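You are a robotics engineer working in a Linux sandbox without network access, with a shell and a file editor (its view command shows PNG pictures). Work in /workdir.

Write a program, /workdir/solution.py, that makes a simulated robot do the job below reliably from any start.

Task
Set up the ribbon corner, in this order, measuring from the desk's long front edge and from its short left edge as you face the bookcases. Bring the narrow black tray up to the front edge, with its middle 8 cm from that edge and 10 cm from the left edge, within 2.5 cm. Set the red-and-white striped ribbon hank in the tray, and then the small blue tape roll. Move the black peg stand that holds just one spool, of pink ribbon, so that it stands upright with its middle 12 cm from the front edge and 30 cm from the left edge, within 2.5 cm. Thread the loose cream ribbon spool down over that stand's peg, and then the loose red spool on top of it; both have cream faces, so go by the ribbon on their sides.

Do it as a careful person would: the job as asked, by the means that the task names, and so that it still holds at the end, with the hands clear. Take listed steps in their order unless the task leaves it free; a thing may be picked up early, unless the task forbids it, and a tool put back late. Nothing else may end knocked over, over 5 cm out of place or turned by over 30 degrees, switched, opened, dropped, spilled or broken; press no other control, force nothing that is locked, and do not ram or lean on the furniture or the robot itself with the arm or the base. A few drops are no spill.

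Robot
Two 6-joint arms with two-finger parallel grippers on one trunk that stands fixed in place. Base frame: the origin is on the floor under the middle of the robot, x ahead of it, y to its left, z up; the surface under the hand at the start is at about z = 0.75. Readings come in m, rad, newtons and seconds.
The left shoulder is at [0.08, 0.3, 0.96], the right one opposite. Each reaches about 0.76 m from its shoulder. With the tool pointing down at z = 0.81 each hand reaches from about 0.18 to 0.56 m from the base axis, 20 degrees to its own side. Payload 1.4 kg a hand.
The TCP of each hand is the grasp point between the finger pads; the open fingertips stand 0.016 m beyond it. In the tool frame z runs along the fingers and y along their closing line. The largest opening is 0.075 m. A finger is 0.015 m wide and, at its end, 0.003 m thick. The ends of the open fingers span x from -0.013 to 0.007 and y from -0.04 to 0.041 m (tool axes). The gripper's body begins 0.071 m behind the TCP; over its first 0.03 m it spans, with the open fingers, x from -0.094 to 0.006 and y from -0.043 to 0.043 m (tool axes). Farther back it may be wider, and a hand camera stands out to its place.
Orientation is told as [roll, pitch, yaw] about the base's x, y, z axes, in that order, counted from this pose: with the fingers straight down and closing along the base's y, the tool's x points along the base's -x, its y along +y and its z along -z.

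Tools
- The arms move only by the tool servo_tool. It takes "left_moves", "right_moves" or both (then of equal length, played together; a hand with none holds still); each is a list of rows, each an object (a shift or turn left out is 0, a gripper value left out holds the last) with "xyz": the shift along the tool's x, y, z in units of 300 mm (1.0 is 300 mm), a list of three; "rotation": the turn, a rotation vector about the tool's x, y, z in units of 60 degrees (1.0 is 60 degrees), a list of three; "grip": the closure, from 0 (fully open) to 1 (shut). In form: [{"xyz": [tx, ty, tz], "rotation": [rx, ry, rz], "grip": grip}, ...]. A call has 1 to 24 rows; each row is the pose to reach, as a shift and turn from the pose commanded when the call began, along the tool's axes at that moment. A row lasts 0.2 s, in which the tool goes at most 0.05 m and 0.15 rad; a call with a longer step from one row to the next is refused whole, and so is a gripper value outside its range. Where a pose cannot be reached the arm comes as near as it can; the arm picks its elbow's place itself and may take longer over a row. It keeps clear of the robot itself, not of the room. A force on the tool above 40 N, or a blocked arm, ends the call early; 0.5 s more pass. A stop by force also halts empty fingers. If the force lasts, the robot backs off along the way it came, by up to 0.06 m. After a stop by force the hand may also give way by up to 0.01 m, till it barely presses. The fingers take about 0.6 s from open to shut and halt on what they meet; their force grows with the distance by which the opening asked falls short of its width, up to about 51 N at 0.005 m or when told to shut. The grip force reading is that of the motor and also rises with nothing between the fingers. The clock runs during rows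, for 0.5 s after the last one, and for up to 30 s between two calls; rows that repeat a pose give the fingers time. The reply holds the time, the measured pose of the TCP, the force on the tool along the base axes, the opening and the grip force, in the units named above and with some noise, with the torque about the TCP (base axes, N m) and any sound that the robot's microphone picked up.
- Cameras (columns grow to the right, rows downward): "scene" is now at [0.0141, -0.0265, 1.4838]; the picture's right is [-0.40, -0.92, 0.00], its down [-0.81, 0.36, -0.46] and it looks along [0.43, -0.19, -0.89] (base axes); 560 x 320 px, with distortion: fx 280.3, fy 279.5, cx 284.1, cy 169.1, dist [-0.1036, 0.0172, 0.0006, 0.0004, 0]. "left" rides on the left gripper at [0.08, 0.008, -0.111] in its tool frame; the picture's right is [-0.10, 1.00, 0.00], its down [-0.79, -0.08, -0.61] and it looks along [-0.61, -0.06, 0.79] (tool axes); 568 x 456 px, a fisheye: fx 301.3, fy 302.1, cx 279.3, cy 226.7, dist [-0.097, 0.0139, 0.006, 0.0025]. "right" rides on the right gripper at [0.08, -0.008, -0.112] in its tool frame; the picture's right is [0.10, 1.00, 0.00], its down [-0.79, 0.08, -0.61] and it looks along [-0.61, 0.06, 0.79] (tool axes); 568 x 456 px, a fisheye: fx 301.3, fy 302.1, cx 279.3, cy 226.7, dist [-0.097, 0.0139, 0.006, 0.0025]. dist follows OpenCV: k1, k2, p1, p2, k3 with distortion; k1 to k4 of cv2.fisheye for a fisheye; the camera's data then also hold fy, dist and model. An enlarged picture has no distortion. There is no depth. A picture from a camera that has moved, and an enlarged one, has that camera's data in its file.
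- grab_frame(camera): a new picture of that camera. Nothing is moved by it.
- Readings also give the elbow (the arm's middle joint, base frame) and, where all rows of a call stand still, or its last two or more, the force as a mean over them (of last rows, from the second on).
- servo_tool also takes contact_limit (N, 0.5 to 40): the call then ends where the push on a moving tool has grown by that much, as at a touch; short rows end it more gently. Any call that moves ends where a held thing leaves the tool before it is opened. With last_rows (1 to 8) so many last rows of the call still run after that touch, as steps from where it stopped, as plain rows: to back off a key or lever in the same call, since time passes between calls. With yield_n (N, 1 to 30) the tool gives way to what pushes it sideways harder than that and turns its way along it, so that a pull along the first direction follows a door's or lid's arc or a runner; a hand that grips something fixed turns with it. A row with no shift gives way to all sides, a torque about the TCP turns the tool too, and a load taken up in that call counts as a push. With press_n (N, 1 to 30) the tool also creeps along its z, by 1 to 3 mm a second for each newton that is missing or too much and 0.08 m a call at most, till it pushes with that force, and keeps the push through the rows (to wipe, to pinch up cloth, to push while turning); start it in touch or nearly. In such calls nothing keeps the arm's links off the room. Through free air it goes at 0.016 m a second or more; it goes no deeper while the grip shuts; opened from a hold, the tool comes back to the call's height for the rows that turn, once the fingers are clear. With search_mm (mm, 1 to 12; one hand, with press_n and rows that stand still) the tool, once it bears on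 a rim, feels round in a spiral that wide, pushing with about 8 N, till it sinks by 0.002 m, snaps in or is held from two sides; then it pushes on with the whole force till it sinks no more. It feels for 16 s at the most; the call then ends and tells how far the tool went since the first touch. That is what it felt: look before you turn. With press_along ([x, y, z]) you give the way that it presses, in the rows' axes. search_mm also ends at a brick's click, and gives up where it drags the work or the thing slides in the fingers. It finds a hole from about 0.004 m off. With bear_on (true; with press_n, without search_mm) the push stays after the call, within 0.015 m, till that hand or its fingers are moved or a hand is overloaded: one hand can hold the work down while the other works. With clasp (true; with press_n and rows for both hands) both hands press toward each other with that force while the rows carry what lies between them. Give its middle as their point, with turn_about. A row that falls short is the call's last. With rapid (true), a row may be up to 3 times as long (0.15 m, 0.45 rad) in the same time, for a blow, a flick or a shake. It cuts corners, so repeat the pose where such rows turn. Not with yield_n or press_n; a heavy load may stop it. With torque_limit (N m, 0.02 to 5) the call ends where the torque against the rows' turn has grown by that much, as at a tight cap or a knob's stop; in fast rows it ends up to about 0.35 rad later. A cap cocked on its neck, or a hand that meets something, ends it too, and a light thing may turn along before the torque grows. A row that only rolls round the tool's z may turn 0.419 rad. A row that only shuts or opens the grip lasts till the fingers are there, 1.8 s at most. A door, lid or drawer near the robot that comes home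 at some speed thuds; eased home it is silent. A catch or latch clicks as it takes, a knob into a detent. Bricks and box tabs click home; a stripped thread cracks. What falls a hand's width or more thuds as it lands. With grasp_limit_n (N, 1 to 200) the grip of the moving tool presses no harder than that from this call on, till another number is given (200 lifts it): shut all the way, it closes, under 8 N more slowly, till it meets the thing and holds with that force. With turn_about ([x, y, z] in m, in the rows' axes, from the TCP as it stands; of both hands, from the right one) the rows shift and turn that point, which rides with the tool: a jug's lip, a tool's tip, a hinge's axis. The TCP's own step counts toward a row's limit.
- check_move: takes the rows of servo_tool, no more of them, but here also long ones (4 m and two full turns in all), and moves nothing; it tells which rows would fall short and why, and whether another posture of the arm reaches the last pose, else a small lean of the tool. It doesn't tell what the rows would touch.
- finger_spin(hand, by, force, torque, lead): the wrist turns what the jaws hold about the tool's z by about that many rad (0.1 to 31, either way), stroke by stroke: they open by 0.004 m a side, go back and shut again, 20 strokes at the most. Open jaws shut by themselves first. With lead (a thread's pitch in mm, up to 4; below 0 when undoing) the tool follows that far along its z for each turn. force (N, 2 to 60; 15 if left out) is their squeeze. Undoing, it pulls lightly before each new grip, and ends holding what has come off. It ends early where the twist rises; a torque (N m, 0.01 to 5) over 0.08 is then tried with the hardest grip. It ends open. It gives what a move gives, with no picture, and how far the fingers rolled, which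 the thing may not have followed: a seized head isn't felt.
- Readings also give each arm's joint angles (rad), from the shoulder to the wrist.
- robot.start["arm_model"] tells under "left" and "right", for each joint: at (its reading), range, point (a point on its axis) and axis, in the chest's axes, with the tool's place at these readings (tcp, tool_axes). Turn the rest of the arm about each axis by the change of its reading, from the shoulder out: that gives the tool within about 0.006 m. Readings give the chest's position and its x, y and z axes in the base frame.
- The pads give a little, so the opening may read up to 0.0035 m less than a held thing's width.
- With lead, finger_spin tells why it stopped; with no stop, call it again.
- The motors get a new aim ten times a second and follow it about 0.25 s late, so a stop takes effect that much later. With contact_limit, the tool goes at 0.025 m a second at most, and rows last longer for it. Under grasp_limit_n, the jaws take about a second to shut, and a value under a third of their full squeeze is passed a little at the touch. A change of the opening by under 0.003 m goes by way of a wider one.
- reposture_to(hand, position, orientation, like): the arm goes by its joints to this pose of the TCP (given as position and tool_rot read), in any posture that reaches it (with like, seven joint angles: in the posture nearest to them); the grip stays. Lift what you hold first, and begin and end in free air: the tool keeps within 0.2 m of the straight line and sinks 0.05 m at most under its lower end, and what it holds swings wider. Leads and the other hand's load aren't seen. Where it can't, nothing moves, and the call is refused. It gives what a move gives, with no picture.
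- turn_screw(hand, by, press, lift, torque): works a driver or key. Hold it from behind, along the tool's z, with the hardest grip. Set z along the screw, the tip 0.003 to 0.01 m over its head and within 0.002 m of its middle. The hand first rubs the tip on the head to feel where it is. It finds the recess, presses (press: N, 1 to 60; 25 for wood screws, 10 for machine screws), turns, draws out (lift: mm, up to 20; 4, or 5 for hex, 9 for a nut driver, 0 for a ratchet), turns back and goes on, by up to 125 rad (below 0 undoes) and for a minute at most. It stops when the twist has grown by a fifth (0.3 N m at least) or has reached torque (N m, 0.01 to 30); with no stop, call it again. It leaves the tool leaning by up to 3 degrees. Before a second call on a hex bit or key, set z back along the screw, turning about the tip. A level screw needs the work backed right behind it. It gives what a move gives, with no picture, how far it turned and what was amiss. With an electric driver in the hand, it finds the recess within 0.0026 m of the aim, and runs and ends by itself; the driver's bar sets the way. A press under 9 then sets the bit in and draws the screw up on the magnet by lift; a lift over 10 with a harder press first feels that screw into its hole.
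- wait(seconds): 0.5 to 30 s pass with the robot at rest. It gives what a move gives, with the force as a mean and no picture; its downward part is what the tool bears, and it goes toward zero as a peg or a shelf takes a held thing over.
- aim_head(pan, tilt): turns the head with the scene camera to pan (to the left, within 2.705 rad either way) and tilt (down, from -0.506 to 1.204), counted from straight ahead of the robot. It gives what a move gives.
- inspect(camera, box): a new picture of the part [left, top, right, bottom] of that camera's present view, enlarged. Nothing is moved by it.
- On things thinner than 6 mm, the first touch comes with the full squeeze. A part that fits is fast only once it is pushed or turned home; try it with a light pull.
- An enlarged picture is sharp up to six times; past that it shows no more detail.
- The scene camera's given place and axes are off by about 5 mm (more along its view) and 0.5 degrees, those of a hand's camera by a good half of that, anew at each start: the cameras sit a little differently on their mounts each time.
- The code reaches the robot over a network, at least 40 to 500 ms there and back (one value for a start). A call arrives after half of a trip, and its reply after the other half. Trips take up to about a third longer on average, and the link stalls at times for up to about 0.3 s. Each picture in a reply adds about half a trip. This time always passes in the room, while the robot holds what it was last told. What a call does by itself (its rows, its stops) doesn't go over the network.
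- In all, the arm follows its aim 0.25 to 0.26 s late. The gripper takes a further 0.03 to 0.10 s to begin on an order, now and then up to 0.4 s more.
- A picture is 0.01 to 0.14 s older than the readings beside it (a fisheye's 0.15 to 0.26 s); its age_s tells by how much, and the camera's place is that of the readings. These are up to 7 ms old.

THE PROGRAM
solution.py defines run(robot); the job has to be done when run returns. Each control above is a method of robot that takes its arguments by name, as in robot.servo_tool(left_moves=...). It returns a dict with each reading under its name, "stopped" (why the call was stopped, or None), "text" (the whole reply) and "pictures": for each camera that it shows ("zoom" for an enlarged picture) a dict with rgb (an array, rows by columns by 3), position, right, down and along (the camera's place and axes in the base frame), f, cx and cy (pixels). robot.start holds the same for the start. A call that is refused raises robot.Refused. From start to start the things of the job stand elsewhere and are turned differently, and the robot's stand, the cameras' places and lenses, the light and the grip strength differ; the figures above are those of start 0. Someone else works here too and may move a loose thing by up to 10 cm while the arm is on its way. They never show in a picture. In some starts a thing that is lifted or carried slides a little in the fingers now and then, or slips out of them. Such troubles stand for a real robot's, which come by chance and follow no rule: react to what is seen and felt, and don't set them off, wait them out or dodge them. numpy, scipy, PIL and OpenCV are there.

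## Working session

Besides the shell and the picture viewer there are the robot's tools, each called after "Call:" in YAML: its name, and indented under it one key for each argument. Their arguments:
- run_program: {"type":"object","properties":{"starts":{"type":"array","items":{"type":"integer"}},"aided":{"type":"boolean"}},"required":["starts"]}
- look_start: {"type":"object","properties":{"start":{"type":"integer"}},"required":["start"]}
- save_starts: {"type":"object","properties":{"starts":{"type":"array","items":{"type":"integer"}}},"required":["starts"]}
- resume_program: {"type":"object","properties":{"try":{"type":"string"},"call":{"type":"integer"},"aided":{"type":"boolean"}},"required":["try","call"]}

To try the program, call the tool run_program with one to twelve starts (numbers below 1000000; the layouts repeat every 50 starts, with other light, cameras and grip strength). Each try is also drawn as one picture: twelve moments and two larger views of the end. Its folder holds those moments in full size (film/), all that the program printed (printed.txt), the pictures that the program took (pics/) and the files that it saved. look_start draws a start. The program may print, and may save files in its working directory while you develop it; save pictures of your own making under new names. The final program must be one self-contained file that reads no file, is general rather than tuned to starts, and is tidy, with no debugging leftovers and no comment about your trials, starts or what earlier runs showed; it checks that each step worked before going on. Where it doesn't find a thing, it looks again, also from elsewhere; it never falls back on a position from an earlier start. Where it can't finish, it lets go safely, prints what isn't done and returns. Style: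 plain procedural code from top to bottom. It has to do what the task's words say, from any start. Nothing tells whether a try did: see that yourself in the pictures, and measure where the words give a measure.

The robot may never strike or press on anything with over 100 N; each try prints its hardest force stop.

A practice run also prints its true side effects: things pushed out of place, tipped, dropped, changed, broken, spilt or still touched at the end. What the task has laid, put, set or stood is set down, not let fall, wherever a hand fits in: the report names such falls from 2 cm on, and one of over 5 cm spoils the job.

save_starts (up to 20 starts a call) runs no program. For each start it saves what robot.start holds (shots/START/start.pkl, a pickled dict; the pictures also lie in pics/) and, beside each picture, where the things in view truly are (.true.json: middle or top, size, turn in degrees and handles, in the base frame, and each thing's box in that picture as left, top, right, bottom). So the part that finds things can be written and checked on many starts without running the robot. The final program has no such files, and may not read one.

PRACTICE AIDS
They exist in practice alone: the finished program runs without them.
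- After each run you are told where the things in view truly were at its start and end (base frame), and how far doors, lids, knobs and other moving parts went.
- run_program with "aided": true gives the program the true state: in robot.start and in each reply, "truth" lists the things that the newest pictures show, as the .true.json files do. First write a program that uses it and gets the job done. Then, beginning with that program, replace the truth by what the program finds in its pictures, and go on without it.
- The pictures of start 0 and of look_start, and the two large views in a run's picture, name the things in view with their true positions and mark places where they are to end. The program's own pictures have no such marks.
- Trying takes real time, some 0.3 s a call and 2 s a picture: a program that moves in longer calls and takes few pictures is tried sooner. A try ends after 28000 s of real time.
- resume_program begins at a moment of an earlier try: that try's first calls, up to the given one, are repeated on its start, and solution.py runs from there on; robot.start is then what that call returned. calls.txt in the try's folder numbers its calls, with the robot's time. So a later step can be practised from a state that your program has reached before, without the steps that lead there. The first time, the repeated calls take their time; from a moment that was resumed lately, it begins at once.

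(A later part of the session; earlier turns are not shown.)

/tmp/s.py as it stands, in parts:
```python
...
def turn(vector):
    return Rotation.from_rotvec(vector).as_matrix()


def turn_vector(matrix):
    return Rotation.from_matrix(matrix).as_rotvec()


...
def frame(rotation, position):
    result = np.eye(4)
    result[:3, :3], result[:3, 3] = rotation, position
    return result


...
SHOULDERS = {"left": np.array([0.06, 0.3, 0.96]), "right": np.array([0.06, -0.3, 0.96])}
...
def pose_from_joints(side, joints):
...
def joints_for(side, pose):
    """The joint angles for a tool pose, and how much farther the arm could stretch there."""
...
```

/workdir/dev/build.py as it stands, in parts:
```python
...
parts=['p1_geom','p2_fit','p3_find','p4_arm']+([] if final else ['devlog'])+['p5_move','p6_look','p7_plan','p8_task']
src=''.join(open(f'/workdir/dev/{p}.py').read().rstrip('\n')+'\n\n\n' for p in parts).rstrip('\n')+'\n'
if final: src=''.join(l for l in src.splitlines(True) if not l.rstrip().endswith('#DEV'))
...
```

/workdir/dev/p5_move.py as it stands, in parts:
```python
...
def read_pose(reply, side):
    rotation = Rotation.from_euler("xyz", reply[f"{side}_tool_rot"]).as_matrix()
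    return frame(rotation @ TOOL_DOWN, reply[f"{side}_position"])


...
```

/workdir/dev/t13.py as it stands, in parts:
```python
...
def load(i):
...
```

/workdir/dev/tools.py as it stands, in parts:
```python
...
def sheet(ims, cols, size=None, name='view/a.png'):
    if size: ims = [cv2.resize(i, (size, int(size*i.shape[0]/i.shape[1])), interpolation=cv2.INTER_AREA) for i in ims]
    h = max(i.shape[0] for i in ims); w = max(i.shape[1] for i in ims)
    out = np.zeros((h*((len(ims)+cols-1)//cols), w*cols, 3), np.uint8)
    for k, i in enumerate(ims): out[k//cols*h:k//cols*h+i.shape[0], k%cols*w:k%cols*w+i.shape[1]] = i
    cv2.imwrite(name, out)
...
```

```bash
cd /workdir; cat dev/p8_task.py; cat dev/exp4.py; cat dev/tools.py
```

```text
# ---------------------------------------------------------------- taking and setting down

def find_again(cell, side, name):
    """Looks whether a thing still lies about where it was."""
    before = cell["things"][name]
    if name not in look(cell, side) and name not in look(cell, side):
        raise Setback(f"the {name} is not where it was")
    after = cell["things"][name]
    if norm(after[:3, 3] - before[:3, 3]) > 0.03 or abs(yaw_of(after @ inverse(before))) > 0.3:
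        raise Setback(f"the {name} has been moved")


def check_hold(cell, plan):
    opening = opening_of(cell, plan["side"])
    if not max(plan["width"] - 0.006, 0.0004) < opening < plan["width"] + 0.005:
        raise Setback(f"the {plan['name']} is not well between the fingers")


def pick_up(cell, plan):
    name, side, things = plan["name"], plan["side"], cell["things"]
    depth = max(part[:, 2].max() for part in thing_parts(name)) - apply(plan["tool"], finger_parts(0)[0])[:, 2].min()

    def over_thing(height):
        return shifted(things[name] @ plan["tool"], UP * height)

    travel(cell, side, over_thing(depth + 0.04))
    find_again(cell, side, name)
    for _ in range(3):
        move_to(cell, side, over_thing(depth + 0.01), 0.015)
        find_again(cell, side, name)
        set_opening(cell, side, plan["opening"])
        settle(cell, side, over_thing(depth + 0.005))
        settle(cell, side, over_thing(depth / 2), 0.0015, 2)
        if settle(cell, side, over_thing(0.0), 0.0012, 3)[2] < -0.005:
            continue
        seen = name in look(cell, side)
        miss = (over_thing(0.0) - tool_pose(cell, side))[:3, 3]
        note(f"  at grip: seen={seen} miss {np.round(miss * 1e3, 1)}")  #DEV
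        if seen and norm(miss) < 0.005:
            break
        move_to(cell, side, shifted(tool_pose(cell, side), UP * (depth + 0.01)), 0.015)
    else:
        raise Setback(f"the fingers do not get round the {name}")
    set_opening(cell, side, 0.0)
    note(f"  shut: {opening_of(cell, side)} force {cell['reply'][side + '_gripper_force']}")  #DEV
    check_hold(cell, plan)
    tool = tool_pose(cell, side)
    in_hand = inverse(tool) @ things[name]
    centring = upright([0, inverse(plan["tool"])[1, 3] - in_hand[1, 3], 0]) @ inverse(tool)
    cell[side]["load"] = {carried: centring @ things[carried] for carried in [name, *riders_on(cell, name)]}
    cell[side]["taken from"] = tool
    move_to(cell, side, shifted(tool, UP * 0.02), 0.01)
    check_hold(cell, plan)
    look(cell, side)


def release(cell, side, gap):
    cell[side]["load"] = {}
    set_opening(cell, side, opening_of(cell, side) + gap)


def withdraw(cell, side, height=0.035):
    move_to(cell, side, shifted(tool_pose(cell, side), UP * height), 0.01)
    set_opening(cell, side, WIDE_OPEN)


def set_down(cell, plan):
    """Sets the load on the desk."""
    name, side = plan["name"], plan["side"]

    def over_goal(height):
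        return shifted(plan["goal"] @ inverse(cell[side]["load"][name]), UP * height)

    travel(cell, side, over_goal(0.02))
    check_hold(cell, plan)
    look(cell, side)
    settle(cell, side, over_goal(0.007), 0.002, 3)
    look(cell, side)
    settle(cell, side, over_goal(0.0), 0.002, 2)
    check_hold(cell, plan)
    riders = {rider: inverse(cell["things"][name]) @ cell["things"][rider] for rider in list(cell[side]["load"])[1:]}
    release(cell, side, 0.016)
    record(cell, name, cell["things"][name])
    cell["things"].update({rider: cell["things"][name] @ pose for rider, pose in riders.items()})
    withdraw(cell, side, 0.05 if name == "stand" else 0.03)


def set_in_tray(cell, plan):
    """Lines the load up over its compartment by the hand's camera and lowers it in."""
    name, side, things = plan["name"], plan["side"], cell["things"]
    in_tray = inverse(things["tray"]) @ plan["goal"]
    rim = TRAY_SIZE[2] - TRAY_FLOOR

    def over_goal(height):
        return shifted(things["tray"] @ in_tray @ inverse(cell[side]["load"][name]), UP * height)

    def measure():
        check_hold(cell, plan)
        if "tray" not in look(cell, side) and "tray" not in look(cell, side):
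            raise Setback("the tray is not where it was")
        offset = (inverse(things["tray"]) @ things[name] - in_tray)[:3, 3]
        note(f"  over compartment: {np.round(offset * 1e3, 1)}")  #DEV
        return offset

    travel(cell, side, over_goal(rim + 0.018))
    measure()
    for _ in range(3):
        for _ in range(4):
            settle(cell, side, over_goal(rim + 0.003), 0.0006)
            if norm(measure()[:2]) < 0.0009:
                break
        settle(cell, side, over_goal(rim - 0.003), 0.001, 2)
        settle(cell, side, over_goal(0.002), 0.0015, 2)
        if measure()[2] < 0.6 * rim:
            release(cell, side, 0.005)
            record(cell, name, things[name])
            withdraw(cell, side)
            look(cell, side)
            return
    raise Setback(f"the {name} does not go into the tray")


def compartments(cell, name):
    tray = cell["things"]["tray"]
    pitch = (TRAY_SIZE[1] / 2 - TRAY_WALL + TRAY_DIVIDER) / 2
    poses = [tray @ upright([0, y, TRAY_FLOOR + REST_HEIGHT[name] - REST_HEIGHT["tray"]]) for y in (-pitch, 0, pitch)]
    taken = [cell["things"][rider] for rider in riders_on(cell, "tray") if rider != name]
    return [goal for pose in poses if all(norm((pose - rider)[:2, 3]) > 0.035 for rider in taken)
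            for goal in turned_goals(name, pose)]


def fits_compartment(cell, tool, width):
    """Whether the fingers find room beside what they hold."""
    closing = np.abs(tool[:3, 1] @ cell["things"]["tray"][:3, :2])
    return np.all(closing * (width + 0.009) + closing[::-1] * 0.016 < [0.05, 0.0405])


# ---------------------------------------------------------------- threading a spool

def seat_pose(cell, name):
    below = sum(rider != name for rider in riders_on(cell, "stand"))
    return shifted(cell["things"]["stand"], UP * (STACK_BASE + (below + 0.5) * SPOOL_HEIGHT))


def clears_peg(side, tool, width):
    """Whether the gripper leans away from the peg, and out of both cameras' way."""
    lean = -tool[:2, 2]
    return tool[2, 0] > 0.25 and unit(lean)[1] * np.sign(SHOULDERS[side][1]) > 0.7


def watch_peg(cell, side):
    """Brings a hand's camera to where it sees the peg from the side."""
    tip = apply(cell["things"]["stand"], UP * STAND_HEIGHT)
    ahead = tip - cell["scene lens"]["position"]
    square_on = np.arctan2(ahead[1], ahead[0]) - np.sign(SHOULDERS[side][1]) * np.pi / 2
    options = []
    for swing, distance in product(np.radians([0, -12, 12, -25, 25]), (0.27, 0.29)):
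        pose = hand_pose(np.zeros(3), square_on + swing, np.radians(45))
        eye = tip + distance * (turn(UP * (square_on + swing)) @ [-1, 0, 0.42])
        pose = shifted(pose, eye - apply(pose, cell[side]["lens"]["position"]))
        options.append((posture_cost(cell, side, pose, WIDE_OPEN, [], 0.0) + abs(swing), pose))
    cost, pose = min(options, key=lambda option: option[0])
    if cost == np.inf:
        raise Setback("the peg cannot be watched from the side")
    travel(cell, side, pose)
    find_again(cell, side, "stand")


def sight_peg(cell, camera, name, track):
    """Fits the stand and the held spool in one camera's picture; the track holds both as last seen there."""
    things = cell["things"]
    stand = track.get("stand", things["stand"])
    spool = track.get("bias", stand @ inverse(things["stand"])) @ things[name]
    view = take_picture(cell, camera, np.vstack([apply(stand, ring(0.045, 0.0)), apply(stand, ring(0.045, STAND_HEIGHT + 0.055))]))
    reach = 0.006 if "bias" in track else 0.02
    spool, spool_share, _ = match(view, "spool", [spool], reach)
    snap(view, "spool", spool, f"spool {spool_share:.2f}")  #DEV
    hide(view, [apply(spool, part) for part in thing_parts(name)]
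         + [apply(stand @ inverse(things["stand"]) @ things[rider], thing_parts(rider)[0])
            for rider in riders_on(cell, "stand") if rider != name])
    stand = match(view, "stand", [stand], reach, tilt=0.03, height=0.01)[0]
    peg, peg_share, _ = fit(view, peg_edges, stand, 0.002, 0.02, 0.0005, 0.0005)
    snap(view, "stand", peg, f"peg {peg_share:.2f}", peg_edges)  #DEV
    if spool_share < GOOD_SHARE["spool"] or peg_share < 0.5:
        track.clear()
        return None
    track.update(stand=stand, bias=spool @ inverse(things[name]))
    mouth = apply(spool, -UP * SPOOL_HEIGHT / 2)
    across = unit(np.cross(peg[:3, 2], mouth - view["position"]))
    on_stand = apply(inverse(stand), mouth)
    note(f"   {camera}: across {1e3 * across @ (mouth - peg[:3, 3]):.2f} on stand {np.round(on_stand * 1e3, 1)} tilt {np.round(np.degrees(turn_vector(turn_onto(spool[:3, 2], stand[:3, 2]))), 1)} stand {np.round(stand[:3, 3], 4)}")  #DEV
    return across[:2], across @ (mouth - peg[:3, 3]), on_stand[2], turn_vector(turn_onto(spool[:3, 2], stand[:3, 2]))


def measure_spool(cell, plan, tracks):
    """How far the spool's hole is off the peg's axis, how high its underside is, and the turn that levels it."""
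    for _ in range(3):
        check_hold(cell, plan)
        sights = [sight_peg(cell, camera, plan["name"], track) for camera, track in tracks.items()]
        if all(sight is not None for sight in sights):
            directions, gaps, heights, turns = zip(*sights)
            offset = np.append(np.linalg.solve(directions, gaps), 0.0)
            note(f"  spool offset {np.round(offset * 1e3, 2)} height {heights[0]:.4f} force {cell['reply'][plan['side'] + '_wrist_force']}")  #DEV
            return offset, heights[0], turns[0]
        look(cell, plan["side"])
    raise Setback("the spool and the peg are not both in sight")


def thread(cell, plan):
    """Lines the held spool up with the peg as two cameras see them, and lowers it to its seat."""
    name, side, things = plan["name"], plan["side"], cell["things"]
    seat = seat_pose(cell, name)[2, 3] - SPOOL_HEIGHT / 2 - DESK_Z
    on_stand = inverse(things["stand"]) @ plan["goal"]
    tracks = {other(side): {}, "scene": {}}

    def steer(state, height, tolerance, tries=6):
        offset, now, levelling = state
        mouth = apply(things[name], -UP * SPOOL_HEIGHT / 2)
        rotation = turn(levelling * (norm(levelling) > 0.03))
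        change = frame(rotation, mouth - rotation @ mouth - offset + UP * (height - now))
        settle(cell, side, change @ tool_pose(cell, side), tolerance, tries)
        return measure_spool(cell, plan, tracks)

    find_again(cell, other(side), "stand")
    above = shifted(things["stand"] @ on_stand, UP * (STAND_HEIGHT - seat + 0.022))
    travel(cell, side, above @ inverse(cell[side]["load"][name]))
    state = measure_spool(cell, plan, tracks)
    for _ in range(5):
        state = steer(state, STAND_HEIGHT + 0.006, 0.0007)
        for _ in range(5):
            state = steer(state, STAND_HEIGHT + 0.002, 0.0004)
            if norm(state[0]) < 0.0007:
                break
        state = steer(state, STAND_HEIGHT - 0.005, 0.001, 2)
        if state[1] < STAND_HEIGHT - 0.0025 and norm(state[0]) < 0.002:
            break
    else:
        raise Setback(f"the {name} does not go onto the peg")
    for height in np.linspace(STAND_HEIGHT - 0.018, seat, 4):
        state = steer(state, height, 0.001, 3)
        if state[1] > height + 0.008:
            raise Setback(f"the {name} sticks on the peg")
    release(cell, side, 0.02)
    things[name] = seat_pose(cell, name)
    tool = tool_pose(cell, side)
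    move_to(cell, side, shifted(tool, -0.05 * tool[:3, 2]), 0.008)
    move_to(cell, side, shifted(tool, -0.12 * tool[:3, 2]), 0.02)


# ---------------------------------------------------------------- the job

def is_done(cell, name):
    things = cell["things"]
    if name not in things:
        return False
    if name in GOALS:
        return norm((things[name] - goal_pose(cell, name))[:2, 3]) < 0.012
    return name in riders_on(cell, "tray") if name in ("hank", "roll") else is_threaded(cell, name)


def set_aside(cell, name):
    plan = plan_transfer(cell, name, free_spots(cell, name))
    if plan:
        pick_up(cell, plan)
        set_down(cell, plan)
    return plan is not None


def do_step(cell, name):
    """Brings a thing to its place, or does what has to be done before that can be."""
    things = cell["things"]
    if name not in things:
        raise Setback(f"the {name} was not found")
    loose = [thing for thing in things if thing != name and not is_done(cell, thing)]
    if name in GOALS:
        outline = apply(goal_pose(cell, name), np.vstack(thing_parts(name)))
        for thing in loose:
            if distance_to(thing, things[thing], outline) < 0.007 and set_aside(cell, thing):
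                return
        plan, finish = plan_transfer(cell, name, turned_goals(name, goal_pose(cell, name))), set_down
    elif name in ("hank", "roll"):
        plan = plan_transfer(cell, name, compartments(cell, name),
                             lambda side, tool, width: fits_compartment(cell, tool, width), "tray")
        finish = set_in_tray
    else:
        plan = plan_transfer(cell, name, turned_goals(name, seat_pose(cell, name)), clears_peg, None, STAND_HEIGHT - 0.01)
        finish = thread
    if plan:
        if finish is thread:
            watch_peg(cell, other(plan["side"]))
        pick_up(cell, plan)
        finish(cell, plan)
    elif not set_aside(cell, name):
        neighbours = sorted(loose, key=lambda thing: norm((things[thing] - things[name])[:2, 3]) - 0.1 * (thing == "stand"))
        if not any(set_aside(cell, thing) for thing in neighbours[:2]):
            raise Setback(f"no hand can take the {name}")


def let_go(cell):
    """Puts back what a hand still holds, and lifts both hands clear."""
    for side in SHOULDERS:
        arm = cell[side]
        try:
            if arm["load"] and opening_of(cell, side) > 0.001:
                travel(cell, side, shifted(arm["taken from"], UP * 0.02))
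                settle(cell, side, shifted(arm["taken from"], UP * 0.001), 0.002, 2)
        except (Setback, cell["robot"].Refused) as trouble:
            print(f"While putting a thing back: {trouble}")
        try:
            if arm["load"] or opening_of(cell, side) < WIDE_OPEN - 0.003:
                release(cell, side, 0.008)
                withdraw(cell, side)
        except (Setback, cell["robot"].Refused) as trouble:
            print(f"While letting go: {trouble}")


def new_cell(robot):
    """All that the program knows: the last readings, the desk, the things, and each arm's state."""
    start = robot.start
    cell = {"robot": robot, "reply": start, "desk": None, "parcels": None, "things": {}}
    for side in SHOULDERS:
        reading = read_pose(start, side)
        cell[side] = {"errors": np.zeros(9), "spread": np.diag([0.04] * 6 + [0.008, 0.008, 0.002]) ** 2,
                      "joints": joints_for(side, reading)[0], "has looked": False, "load": {}, "taken from": None,
                      "lens": moved_view(start["pictures"][side], inverse(reading))}
    return cell


def run(robot):
    cell = new_cell(robot)
    _DEV["cell"] = cell  #DEV
    for _ in range(ROUNDS):
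        try:
            if cell["desk"] is None:
                get_bearings(cell)
            survey(cell)
            to_do = [name for name in NAMES if not is_done(cell, name)]
            if not to_do:
                print("The ribbon corner is set up.")
                return
            note(f"STEP {to_do[0]}")  #DEV
            do_step(cell, to_do[0])
        except (Setback, robot.Refused) as trouble:
            print(f"Trying again: {trouble}")
            note(f"SETBACK {trouble}")  #DEV
            let_go(cell)
    print("Not done:", ", ".join(name for name in NAMES if not is_done(cell, name)))
import pickle
def run(robot):
    rng=np.random.default_rng(0); log=[]; cell=new_cell(robot); _DEV['cell']=cell
    real=robot.servo_tool
    def spy(cell,side,rows,**o):
        cell["reply"]=real(**{side+'_moves':rows},**o); log.append((side,rows,{k:v for k,v in cell['reply'].items() if k!='pictures'}))
    globals()['send']=spy
    for side,T in [('right',hand_pose([0.5,-0.24,0.84],-1.3,-0.3)),('right',hand_pose([0.40,-0.1,0.97],-1.3,-0.3)),('left',hand_pose([0.36,0.15,0.83],0,0.4))]:
        move_to(cell,side,shifted(tool_pose(cell,side),UP*0.04)); move_to(cell,side,shifted(T,UP*0.04)); move_to(cell,side,T)
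        P=np.zeros(6)
        for k in range(70):
            s=rng.choice([0.5,1,2,4])
            d=rng.normal(size=6)*s*np.array([1e-3]*3+[0.002]*3)-0.25*P; P=P+d
            spy(cell,side,[{'xyz':list(d[:3]/0.3),'rotation':list(d[3:]*3/np.pi)}]*(2 if k%2 else 1))
            if k%10==5: spy(cell,side,[{'xyz':[0,0,0]}]*2)
    pickle.dump(({k:v for k,v in robot.start.items() if k!='pictures'},log),open('log.pkl','wb'))
import pickle, glob, json, time, sys
def draw(view, items, scale=1.0, gamma=1.0):
    im = view['rgb'][...,::-1].copy()
    if gamma != 1: im = (255*(im/255.)**gamma).astype(np.uint8)
    im = cv2.resize(im, None, fx=scale, fy=scale, interpolation=cv2.INTER_CUBIC)
    for shape, pose, *col in items:
        pts, px, n, l = edges_in_view(view, shape, pose)
        for u in px:
            cv2.circle(im, tuple(np.round(((u+0.5)*scale-0.5)*16).astype(int)), 16, col[0] if col else (0,255,0), -1, cv2.LINE_AA, 4)
    return im
def sheet(ims, cols, size=None, name='view/a.png'):
    if size: ims = [cv2.resize(i, (size, int(size*i.shape[0]/i.shape[1])), interpolation=cv2.INTER_AREA) for i in ims]
    h = max(i.shape[0] for i in ims); w = max(i.shape[1] for i in ims)
    out = np.zeros((h*((len(ims)+cols-1)//cols), w*cols, 3), np.uint8)
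    for k, i in enumerate(ims): out[k//cols*h:k//cols*h+i.shape[0], k%cols*w:k%cols*w+i.shape[1]] = i
    cv2.imwrite(name, out)
def label(im, text, y=14):
    cv2.putText(im, text, (3,y), cv2.FONT_HERSHEY_SIMPLEX, 0.5, (0,0,0), 3, cv2.LINE_AA)
    cv2.putText(im, text, (3,y), cv2.FONT_HERSHEY_SIMPLEX, 0.5, (0,255,255), 1, cv2.LINE_AA)
    return im
def load_pic(path):
    d = json.load(open(path.replace('.png','.json')))
    d = {k:(np.array(v) if isinstance(v,list) else v) for k,v in d.items()}
    d['rgb'] = cv2.imread(path)[...,::-1].copy()
    return d
np.set_printoptions(precision=4, suppress=True, linewidth=170)
def world_shape(things, centre):
    items=[]
    for t in things:
        if 'centre' not in t: continue
        c=np.array(t['centre'],float); y=np.radians(t.get('yaw',0))
        if t['name']=='ribbon tray': items.append((tray_edges,upright([*c[:2],0.75825],y)))
        if t['name']=='washi tape roll': items.append((roll_edges,upright([*c[:2],0.7579])))
        if t['name']=='striped ribbon hank': items.append((hank_edges,upright([*c[:2],0.7575],y)))
        if t['name']=='ribbon spool' and c[2]<0.765: items.append((spool_edges,upright([*c[:2],0.7615])))
        if t['name']=='tall ribbon stand': items.append((stand_edges,upright([*c[:2],0.75])))
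    def shape(eye):
        out=[]
        for s,p in items:
            p=shifted(p,-centre); r=s(apply(inverse(p),eye)).copy()
            r[:,:3]=apply(p,r[:,:3]); r[:,3:6]=r[:,3:6]@p[:3,:3].T; r[:,6:9]=r[:,6:9]@p[:3,:3].T
            out.append(r)
        return np.vstack(out)
    return shape,items
def fk_chain(m,q):
    Tm=np.eye(4); pts=[]; axs=[]
    for i in range(7):
        a=np.array(m['axis'][i]); p=np.array(m['point'][i])+[0,0,0.96]
        pts.append(apply(Tm,p)); axs.append(Tm[:3,:3]@a)
        Rr=turn(a*(q[i]-m['at'][i])); Tm=Tm@frame(Rr,p-Rr@p)
    return np.array(pts),np.array(axs),Tm@frame(np.array(m['tool_axes']).T,np.array(m['tcp'])+[0,0,0.96])
```

```bash
cd /workdir; cat > dev/t15.py <<'E'
exec(''.join(open(f'/workdir/dev/{p}.py').read() for p in ['p1_geom','p2_fit','p3_find','p4_arm']))
exec(open('/workdir/dev/p5_move.py').read()); exec(open('/workdir/dev/tools.py').read())
import matplotlib; matplotlib.use('Agg'); import matplotlib.pyplot as plt
start,log=pickle.load(open(sys.argv[1],'rb'))
print(log[20][2].keys()); print(log[20][2]['text'])
C={s:read_pose(start,s) for s in SHOULDERS}
rec=[]
for side,rows,rep in log:
    r=rows[-1]; step=frame(turn(np.array(r.get('rotation',[0,0,0]))*np.pi/3),np.array(r.get('xyz',[0,0,0]))*0.3)
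    C[side]=C[side]@step
    R=read_pose(rep,side)
    qc=joints_for(side,C[side])[0]; q=joints_for(side,R)[0]
    rec.append((side,len(rows),qc,q,np.array(rep[side+'_wrist_force']),np.array(rep[side+'_wrist_torque']),(C[side]-R)[:3,3]))
fig,ax=plt.subplots(6,2,figsize=(16,12))
for j in range(6):
    ax[j,0].plot([np.degrees(r[2][j]-r[3][j]) for r in rec],'.-')
for j in range(3):
    ax[j,1].plot([r[4][j] for r in rec],'.-'); ax[j+3,1].plot([r[6][j]*1e3 for r in rec],'.-')
plt.tight_layout(); plt.savefig('view/a.png',dpi=80)
E
python3 dev/t15.py runs/010_start0/log.pkl
```

```text
Traceback (most recent call last):
  File "/workdir/dev/t15.py", line 3, in <module>
    import matplotlib; matplotlib.use('Agg'); import matplotlib.pyplot as plt
    ^^^^^^^^^^^^^^^^^
ModuleNotFoundError: No module named 'matplotlib'
```

```bash
cd /workdir; cat >> dev/tools.py <<'E'

def plot(series, w=700, h=170, title='', xs=None, dots=False):
    im=np.full((h,w,3),255,np.uint8); series=[np.asarray(s,float) for s in series]
    lo=min(np.nanmin(s) for s in series); hi=max(np.nanmax(s) for s in series); hi+=1e-9
    cols=[(200,0,0),(0,0,200),(0,150,0),(150,0,150),(0,120,150),(0,0,0)]
    Y=lambda v:int(h-8-(v-lo)/(hi-lo)*(h-22))
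    if lo<0<hi: cv2.line(im,(0,Y(0)),(w,Y(0)),(200,200,200),1)
    for k,s in enumerate(series):
        x=np.arange(len(s)) if xs is None else np.asarray(xs[k],float)
        x0,x1=(0,len(s)-1) if xs is None else (min(np.min(a) for a in xs),max(np.max(a) for a in xs))
        P=[(int(8+(a-x0)/(x1-x0+1e-12)*(w-16)),Y(v)) for a,v in zip(x,s) if np.isfinite(v)]
        if not dots: cv2.polylines(im,[np.array(P)],False,cols[k%6],1,cv2.LINE_AA)
        for p in P: cv2.circle(im,p,2,cols[k%6],-1)
    cv2.putText(im,f'{title} [{lo:.3g},{hi:.3g}]'+('' if xs is None else f' x[{x0:.3g},{x1:.3g}]'),(3,12),0,0.45,(0,0,0),1,cv2.LINE_AA); cv2.rectangle(im,(0,0),(w-1,h-1),(0,0,0))
    return im
E
cat > dev/t15.py <<'E'
exec(''.join(open(f'/workdir/dev/{p}.py').read() for p in ['p1_geom','p2_fit','p3_find','p4_arm']))
exec(open('/workdir/dev/p5_move.py').read()); exec(open('/workdir/dev/tools.py').read())
start,log=pickle.load(open(sys.argv[1],'rb'))
print(log[20][2].keys()); print(log[20][2]['text'])
C={s:read_pose(start,s) for s in SHOULDERS}
rec=[]
for side,rows,rep in log:
    r=rows[-1]; step=frame(turn(np.array(r.get('rotation',[0,0,0]))*np.pi/3),np.array(r.get('xyz',[0,0,0]))*0.3)
    C[side]=C[side]@step
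    R=read_pose(rep,side)
    qc=joints_for(side,C[side])[0]; q=joints_for(side,R)[0]
    rec.append((side,len(rows),qc,q,np.array(rep[side+'_wrist_force']),np.array(rep[side+'_wrist_torque']),(C[side]-R)[:3,3]))
ims=[]
for j in range(6):
    ims.append(plot([[np.degrees(r[2][j]-r[3][j]) for r in rec]],title=f'lead j{j}'))
    ims.append(plot([[r[4][j] for r in rec]],title=f'F{j}') if j<3 else plot([[r[6][j-3]*1e3 for r in rec]],title=f'C-R {j-3}'))
sheet(ims,2)
E
python3 dev/t15.py runs/010_start0/log.pkl
```

```text
dict_keys(['stopped', 'text', 't', 'left_position', 'left_tool_rot', 'left_wrist_force', 'left_wrist_torque', 'left_opening', 'left_gripper_force', 'left_joint angles', 'left_elbow', 'right_position', 'right_tool_rot', 'right_wrist_force', 'right_wrist_torque', 'right_opening', 'right_gripper_force', 'right_joint angles', 'right_elbow', "right joints allow a turn about the tool's z of", 'chest position', 'chest axes', 'head pan, tilt'])
t: 27.9
left_position: [0.3981, 0.2995, 0.8852]
left_tool_rot: [-0.007, -0.005, -0.004]
left_wrist_force: [-0.1, 0.2, -0.3]
left_wrist_torque: [-0.05, -0.01, 0.0]
left_opening: 0.0749
left_gripper_force: 0.0
left_joint angles: [-0.002, 0.466, 0.0, 1.627, 1.045, 1.564, -0.005]
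left_elbow: [0.199, 0.3001, 1.1961]
right_position: [0.4958, -0.2354, 0.8335]
right_tool_rot: [0.003, 0.314, -1.297]
right_wrist_force: [0.6, 0.2, 0.7]
right_wrist_torque: [0.01, 0.0, -0.03]
right_opening: 0.0749
right_gripper_force: 0.1
right_joint angles: [-0.056, 0.901, 0.0, 1.201, 1.141, 1.274, 1.227]
right_elbow: [0.2861, -0.3131, 1.1238]
right joints allow a turn about the tool's z of: [0.698, -3.316]
chest position: [0.0, -0.0, 0.96]
chest axes: [[1.0, 0.0, 0.0], [0.0, 1.0, 0.0], [0.0, 0.0, 1.0]]
head pan, tilt: [-0.415, 1.087]
```

View /workdir/view/a.png

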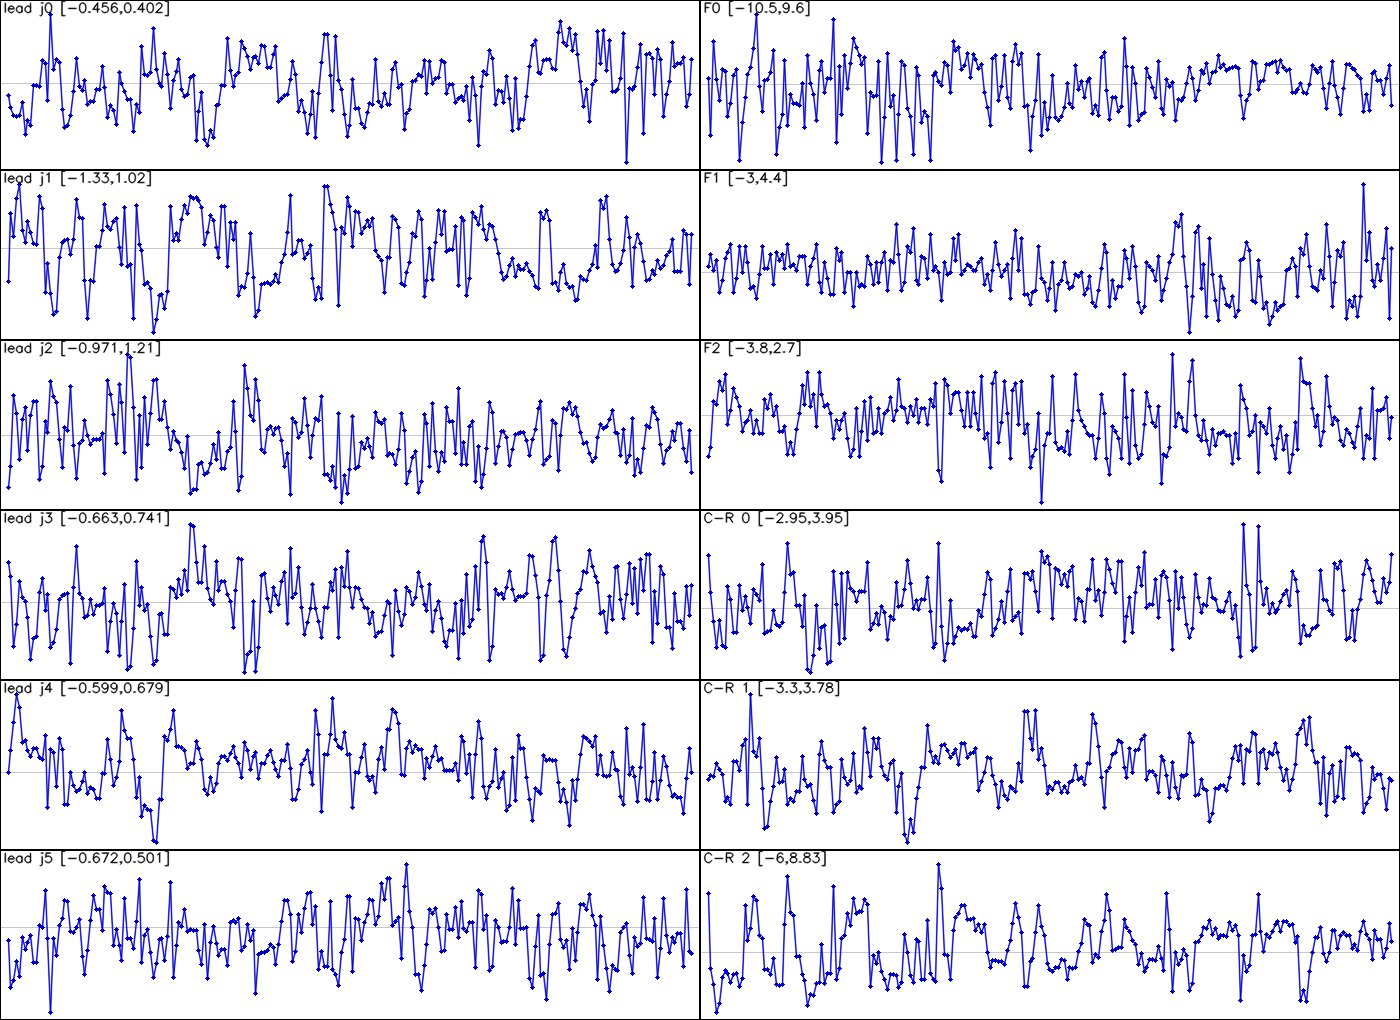

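```bash
cd /workdir; cat >> dev/t15.py <<'E'
ims=[]
idx=[i for i in range(1,len(rec)) if rec[i][0]==rec[i-1][0] and rec[i][1]<=2 and rec[i-1][1]<=2]
for j in range(6):
    X=[[np.degrees(rec[i][2][j]-rec[i-1][3][j]) for i in idx if rec[i][1]==n] for n in (1,2)]
    Y=[[np.degrees(rec[i][3][j]-rec[i-1][3][j]) for i in idx if rec[i][1]==n] for n in (1,2)]
    ims.append(plot(Y,xs=X,dots=True,title=f'dq vs lead j{j}',w=460,h=460))
sheet(ims,3)
E
python3 dev/t15.py runs/010_start0/log.pkl >/dev/null
```

```text
(no output)
```

View /workdir/view/a.png

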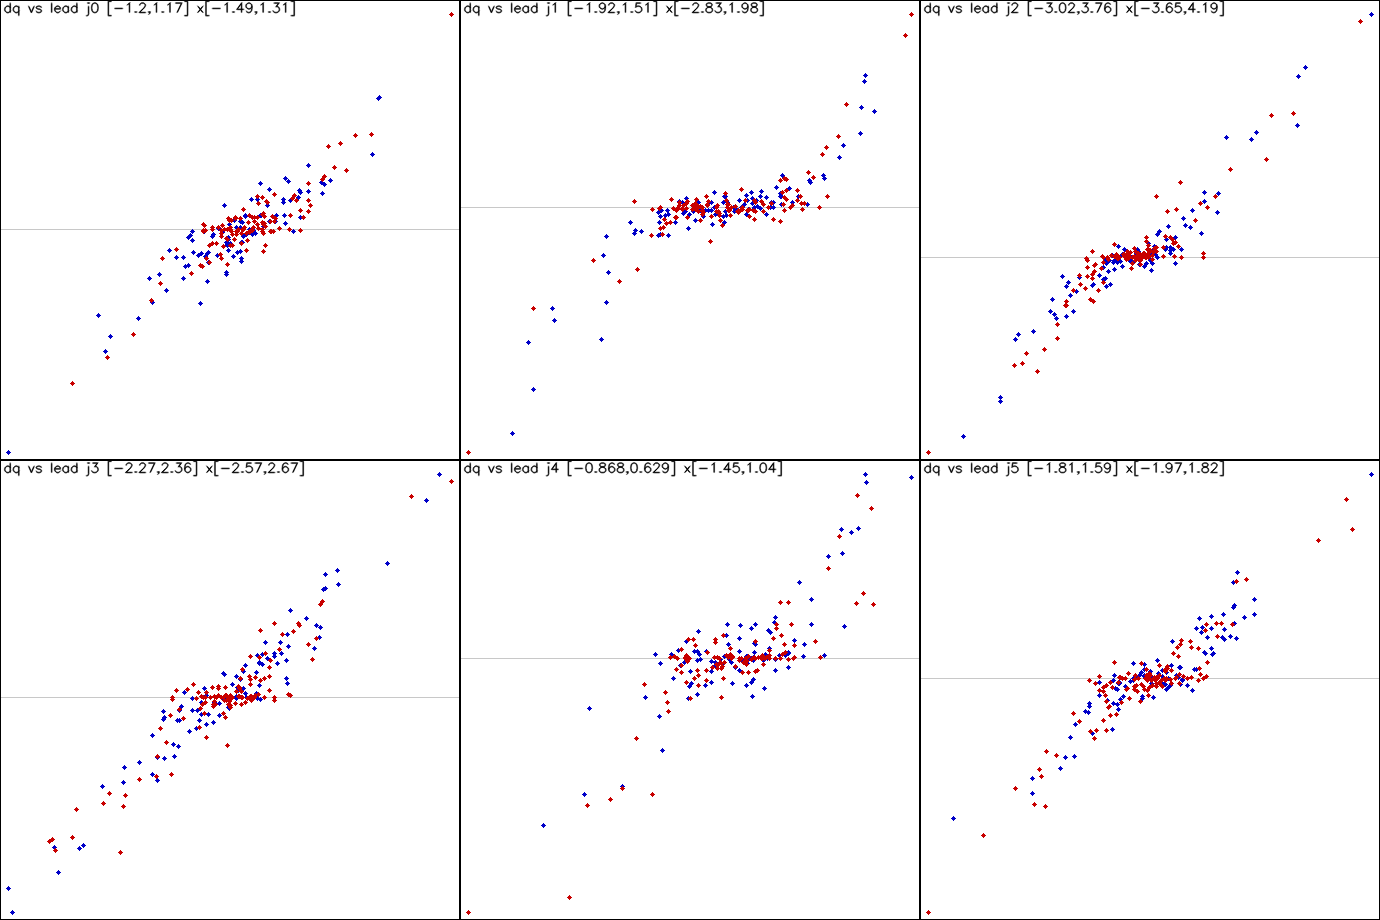

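```bash
cd /workdir; cat >> dev/t15.py <<'E'
def jac(side,q):
    T=pose_from_joints(side,q); J=[]
    for e in np.eye(6):
        U=pose_from_joints(side,q+1e-6*e); J.append(np.r_[(U-T)[:3,3],turn_vector(U[:3,:3]@T[:3,:3].T)]/1e-6)
    return np.array(J).T
tau=[-jac(r[0],r[3]).T@np.r_[r[4],r[5]] for r in rec]
ims=[]
for j in range(6):
    groups=[[i for i in idx if a<=i<b] for a,b in ((0,82),(82,163),(163,999))]
    X=[[np.degrees(rec[i][2][j]-rec[i][3][j]) for i in g] for g in groups]
    Y=[[tau[i][j] for i in g] for g in groups]
    ims.append(plot(Y,xs=X,dots=True,title=f'tau vs lead j{j}',w=460,h=460))
sheet(ims,3)
for i in range(1,len(rec)):
    if not np.any(log[i][1][-1]['xyz']): print(i,np.round((read_pose(log[i][2],rec[i][0])-read_pose(log[i-1][2],rec[i][0]))[:3,3]*1e3,1),np.round(np.degrees(rec[i][3]-rec[i-1][3]),2),np.round(np.degrees(rec[i][2]-rec[i][3]),2),rec[i][4],rec[i-1][4], log[i][2]['t']-log[i-1][2]['t'])
E
python3 dev/t15.py runs/010_start0/log.pkl | tail -22
```

```text
head pan, tilt: [-0.415, 1.087]
10 [ 0.   0.  -0.1] [ 0.    0.01  0.01 -0.02  0.    0.  ] [-0.01  0.06  0.5  -0.33  0.21 -0.28] [ 2.1 -0.3  0.8] [ 1.3 -1.   1.2] 1.3000000000000007
21 [-0.1 -0.1  0. ] [-0.01 -0.02  0.04 -0.02 -0.    0.01] [-0.24  0.15  0.09  0.09 -0.28  0.2 ] [0.7 0.2 0.3] [0.6 0.2 0.7] 1.3000000000000007
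32 [0. 0. 0.] [0. 0. 0. 0. 0. 0.] [-0.04  0.03 -0.05 -0.03 -0.22  0.14] [-2.8  0.8  0.1] [-2.6  0.1 -0.6] 1.3000000000000043
43 [-0.1  0.   0. ] [-0.   -0.03  0.05 -0.02 -0.    0.  ] [-0.09 -0.26  1.15 -0.61  0.3  -0.09] [ 0.8 -1.1  0.1] [ 0.8 -0.3  0.5] 1.2999999999999972
54 [0.  0.1 0. ] [ 0.01 -0.    0.01 -0.01  0.   -0.01] [-0.02 -0.74  0.24 -0.11 -0.23 -0.09] [ 2.7 -0.6 -0.7] [ 4.  -0.7 -1.8] 1.2999999999999972
65 [ 0.1 -0.1  0. ] [-0.01  0.03 -0.05  0.03 -0.    0.01] [ 0.04  0.79 -0.79  0.71  0.08 -0.03] [-1.5  0.5 -0.2] [-2.9  0.6  0.8] 1.2999999999999972
76 [0. 0. 0.] [0. 0. 0. 0. 0. 0.] [-0.01  0.66 -0.49  0.2   0.14 -0.17] [-3.6  0.7  0.3] [-5.1  0.8  0.3] 1.2999999999999972
90 [-0.1  0.   0. ] [ 0.   -0.02  0.03 -0.01 -0.   -0.  ] [ 0.22 -0.55 -0.24  0.27  0.08 -0.2 ] [ 2.6  0.1 -0.5] [ 2.1 -0.1  0.2] 1.2999999999999972
101 [-0.3  0.4  0. ] [ 0.07 -0.05  0.06 -0.04 -0.   -0.07] [ 0.05 -0.06  0.2   0.08 -0.23 -0.2 ] [4.  1.5 1.9] [3.5 0.1 1.4] 1.3000000000000114
112 [0. 0. 0.] [0. 0. 0. 0. 0. 0.] [ 0.28  0.98 -0.56 -0.05  0.16 -0.31] [-2.8 -1.1 -0.4] [-3.  -1.1 -0.8] 1.299999999999983
123 [0.1 0.  0. ] [-0.    0.02 -0.03  0.01  0.    0.  ] [-0.14  0.56 -0.44  0.13  0.    0.06] [-4.9 -0.6 -1.5] [-4.4 -1.9 -1.2] 1.3000000000000114
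134 [0.  0.  0.1] [ 0.   -0.   -0.02  0.02  0.    0.  ] [-0.12 -0.14 -0.27 -0.02  0.37  0.38] [ 0.8 -0.2 -0.9] [ 0.4 -0.8 -0.8] 1.299999999999983
145 [0.  0.1 0. ] [ 0.01  0.11 -0.16  0.14  0.    0.12] [ 0.04  0.46 -0.67  0.15  0.2  -0.5 ] [-3.  -0.7 -1.9] [-3.6 -0.7 -1. ] 1.200000000000017
156 [0. 0. 0.] [0. 0. 0. 0. 0. 0.] [-0.01 -0.01  0.21 -0.27  0.02 -0.02] [-0.4  0.1 -0.3] [1.  0.3 0.4] 1.3000000000000114
170 [-0.4  0.4 -0.7] [ 0.04  0.02  0.15 -0.13 -0.04 -0.03] [ 0.15  0.35  0.35 -0.42 -0.08 -0.31] [ 0.8 -1.2  2.4] [ 2.3 -3.   1.5] 1.3000000000000114
181 [0. 0. 0.] [0. 0. 0. 0. 0. 0.] [-0.21 -0.34  0.05  0.06  0.21 -0.01] [ 2.8 -0.8 -0.7] [ 2.4 -0.2 -0.8] 1.3000000000000114
192 [-0.1  0.1 -0.1] [ 0.01 -0.01  0.04 -0.03 -0.   -0.01] [ 0.08 -0.54  0.18  0.61  0.11  0.11] [ 2.9 -1.5  0. ] [ 3.1 -1.4 -0.7] 1.299999999999983
203 [-0.2 -0.5  0. ] [-0.09  0.01 -0.02  0.01  0.01  0.04] [-0.04 -0.51 -0.09  0.28  0.3   0.14] [ 1.9  0.1 -0.9] [ 2.4 -1.6 -1.5] 1.200000000000017
214 [-0.1  0.   0. ] [-0.01 -0.02  0.02 -0.    0.    0.01] [-0.04 -0.35  0.03  0.33  0.02 -0.35] [ 1.7 -0.9  0. ] [ 2.  -0.8 -0.5] 1.3000000000000114
225 [-0.1  0.   0. ] [-0.01 -0.02  0.02 -0.    0.    0.01] [ 0.17 -0.49  0.13  0.45 -0.24 -0.1 ] [ 2.7 -1.4 -0.8] [ 2.8 -2.3 -0.6] 1.3000000000000114
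236 [0. 0. 0.] [0. 0. 0. 0. 0. 0.] [ 0.11 -0.36  0.19 -0.19 -0.21 -0.05] [ 0.6 -0.4  0.2] [0.6 0.4 0.2] 1.3000000000000114
```

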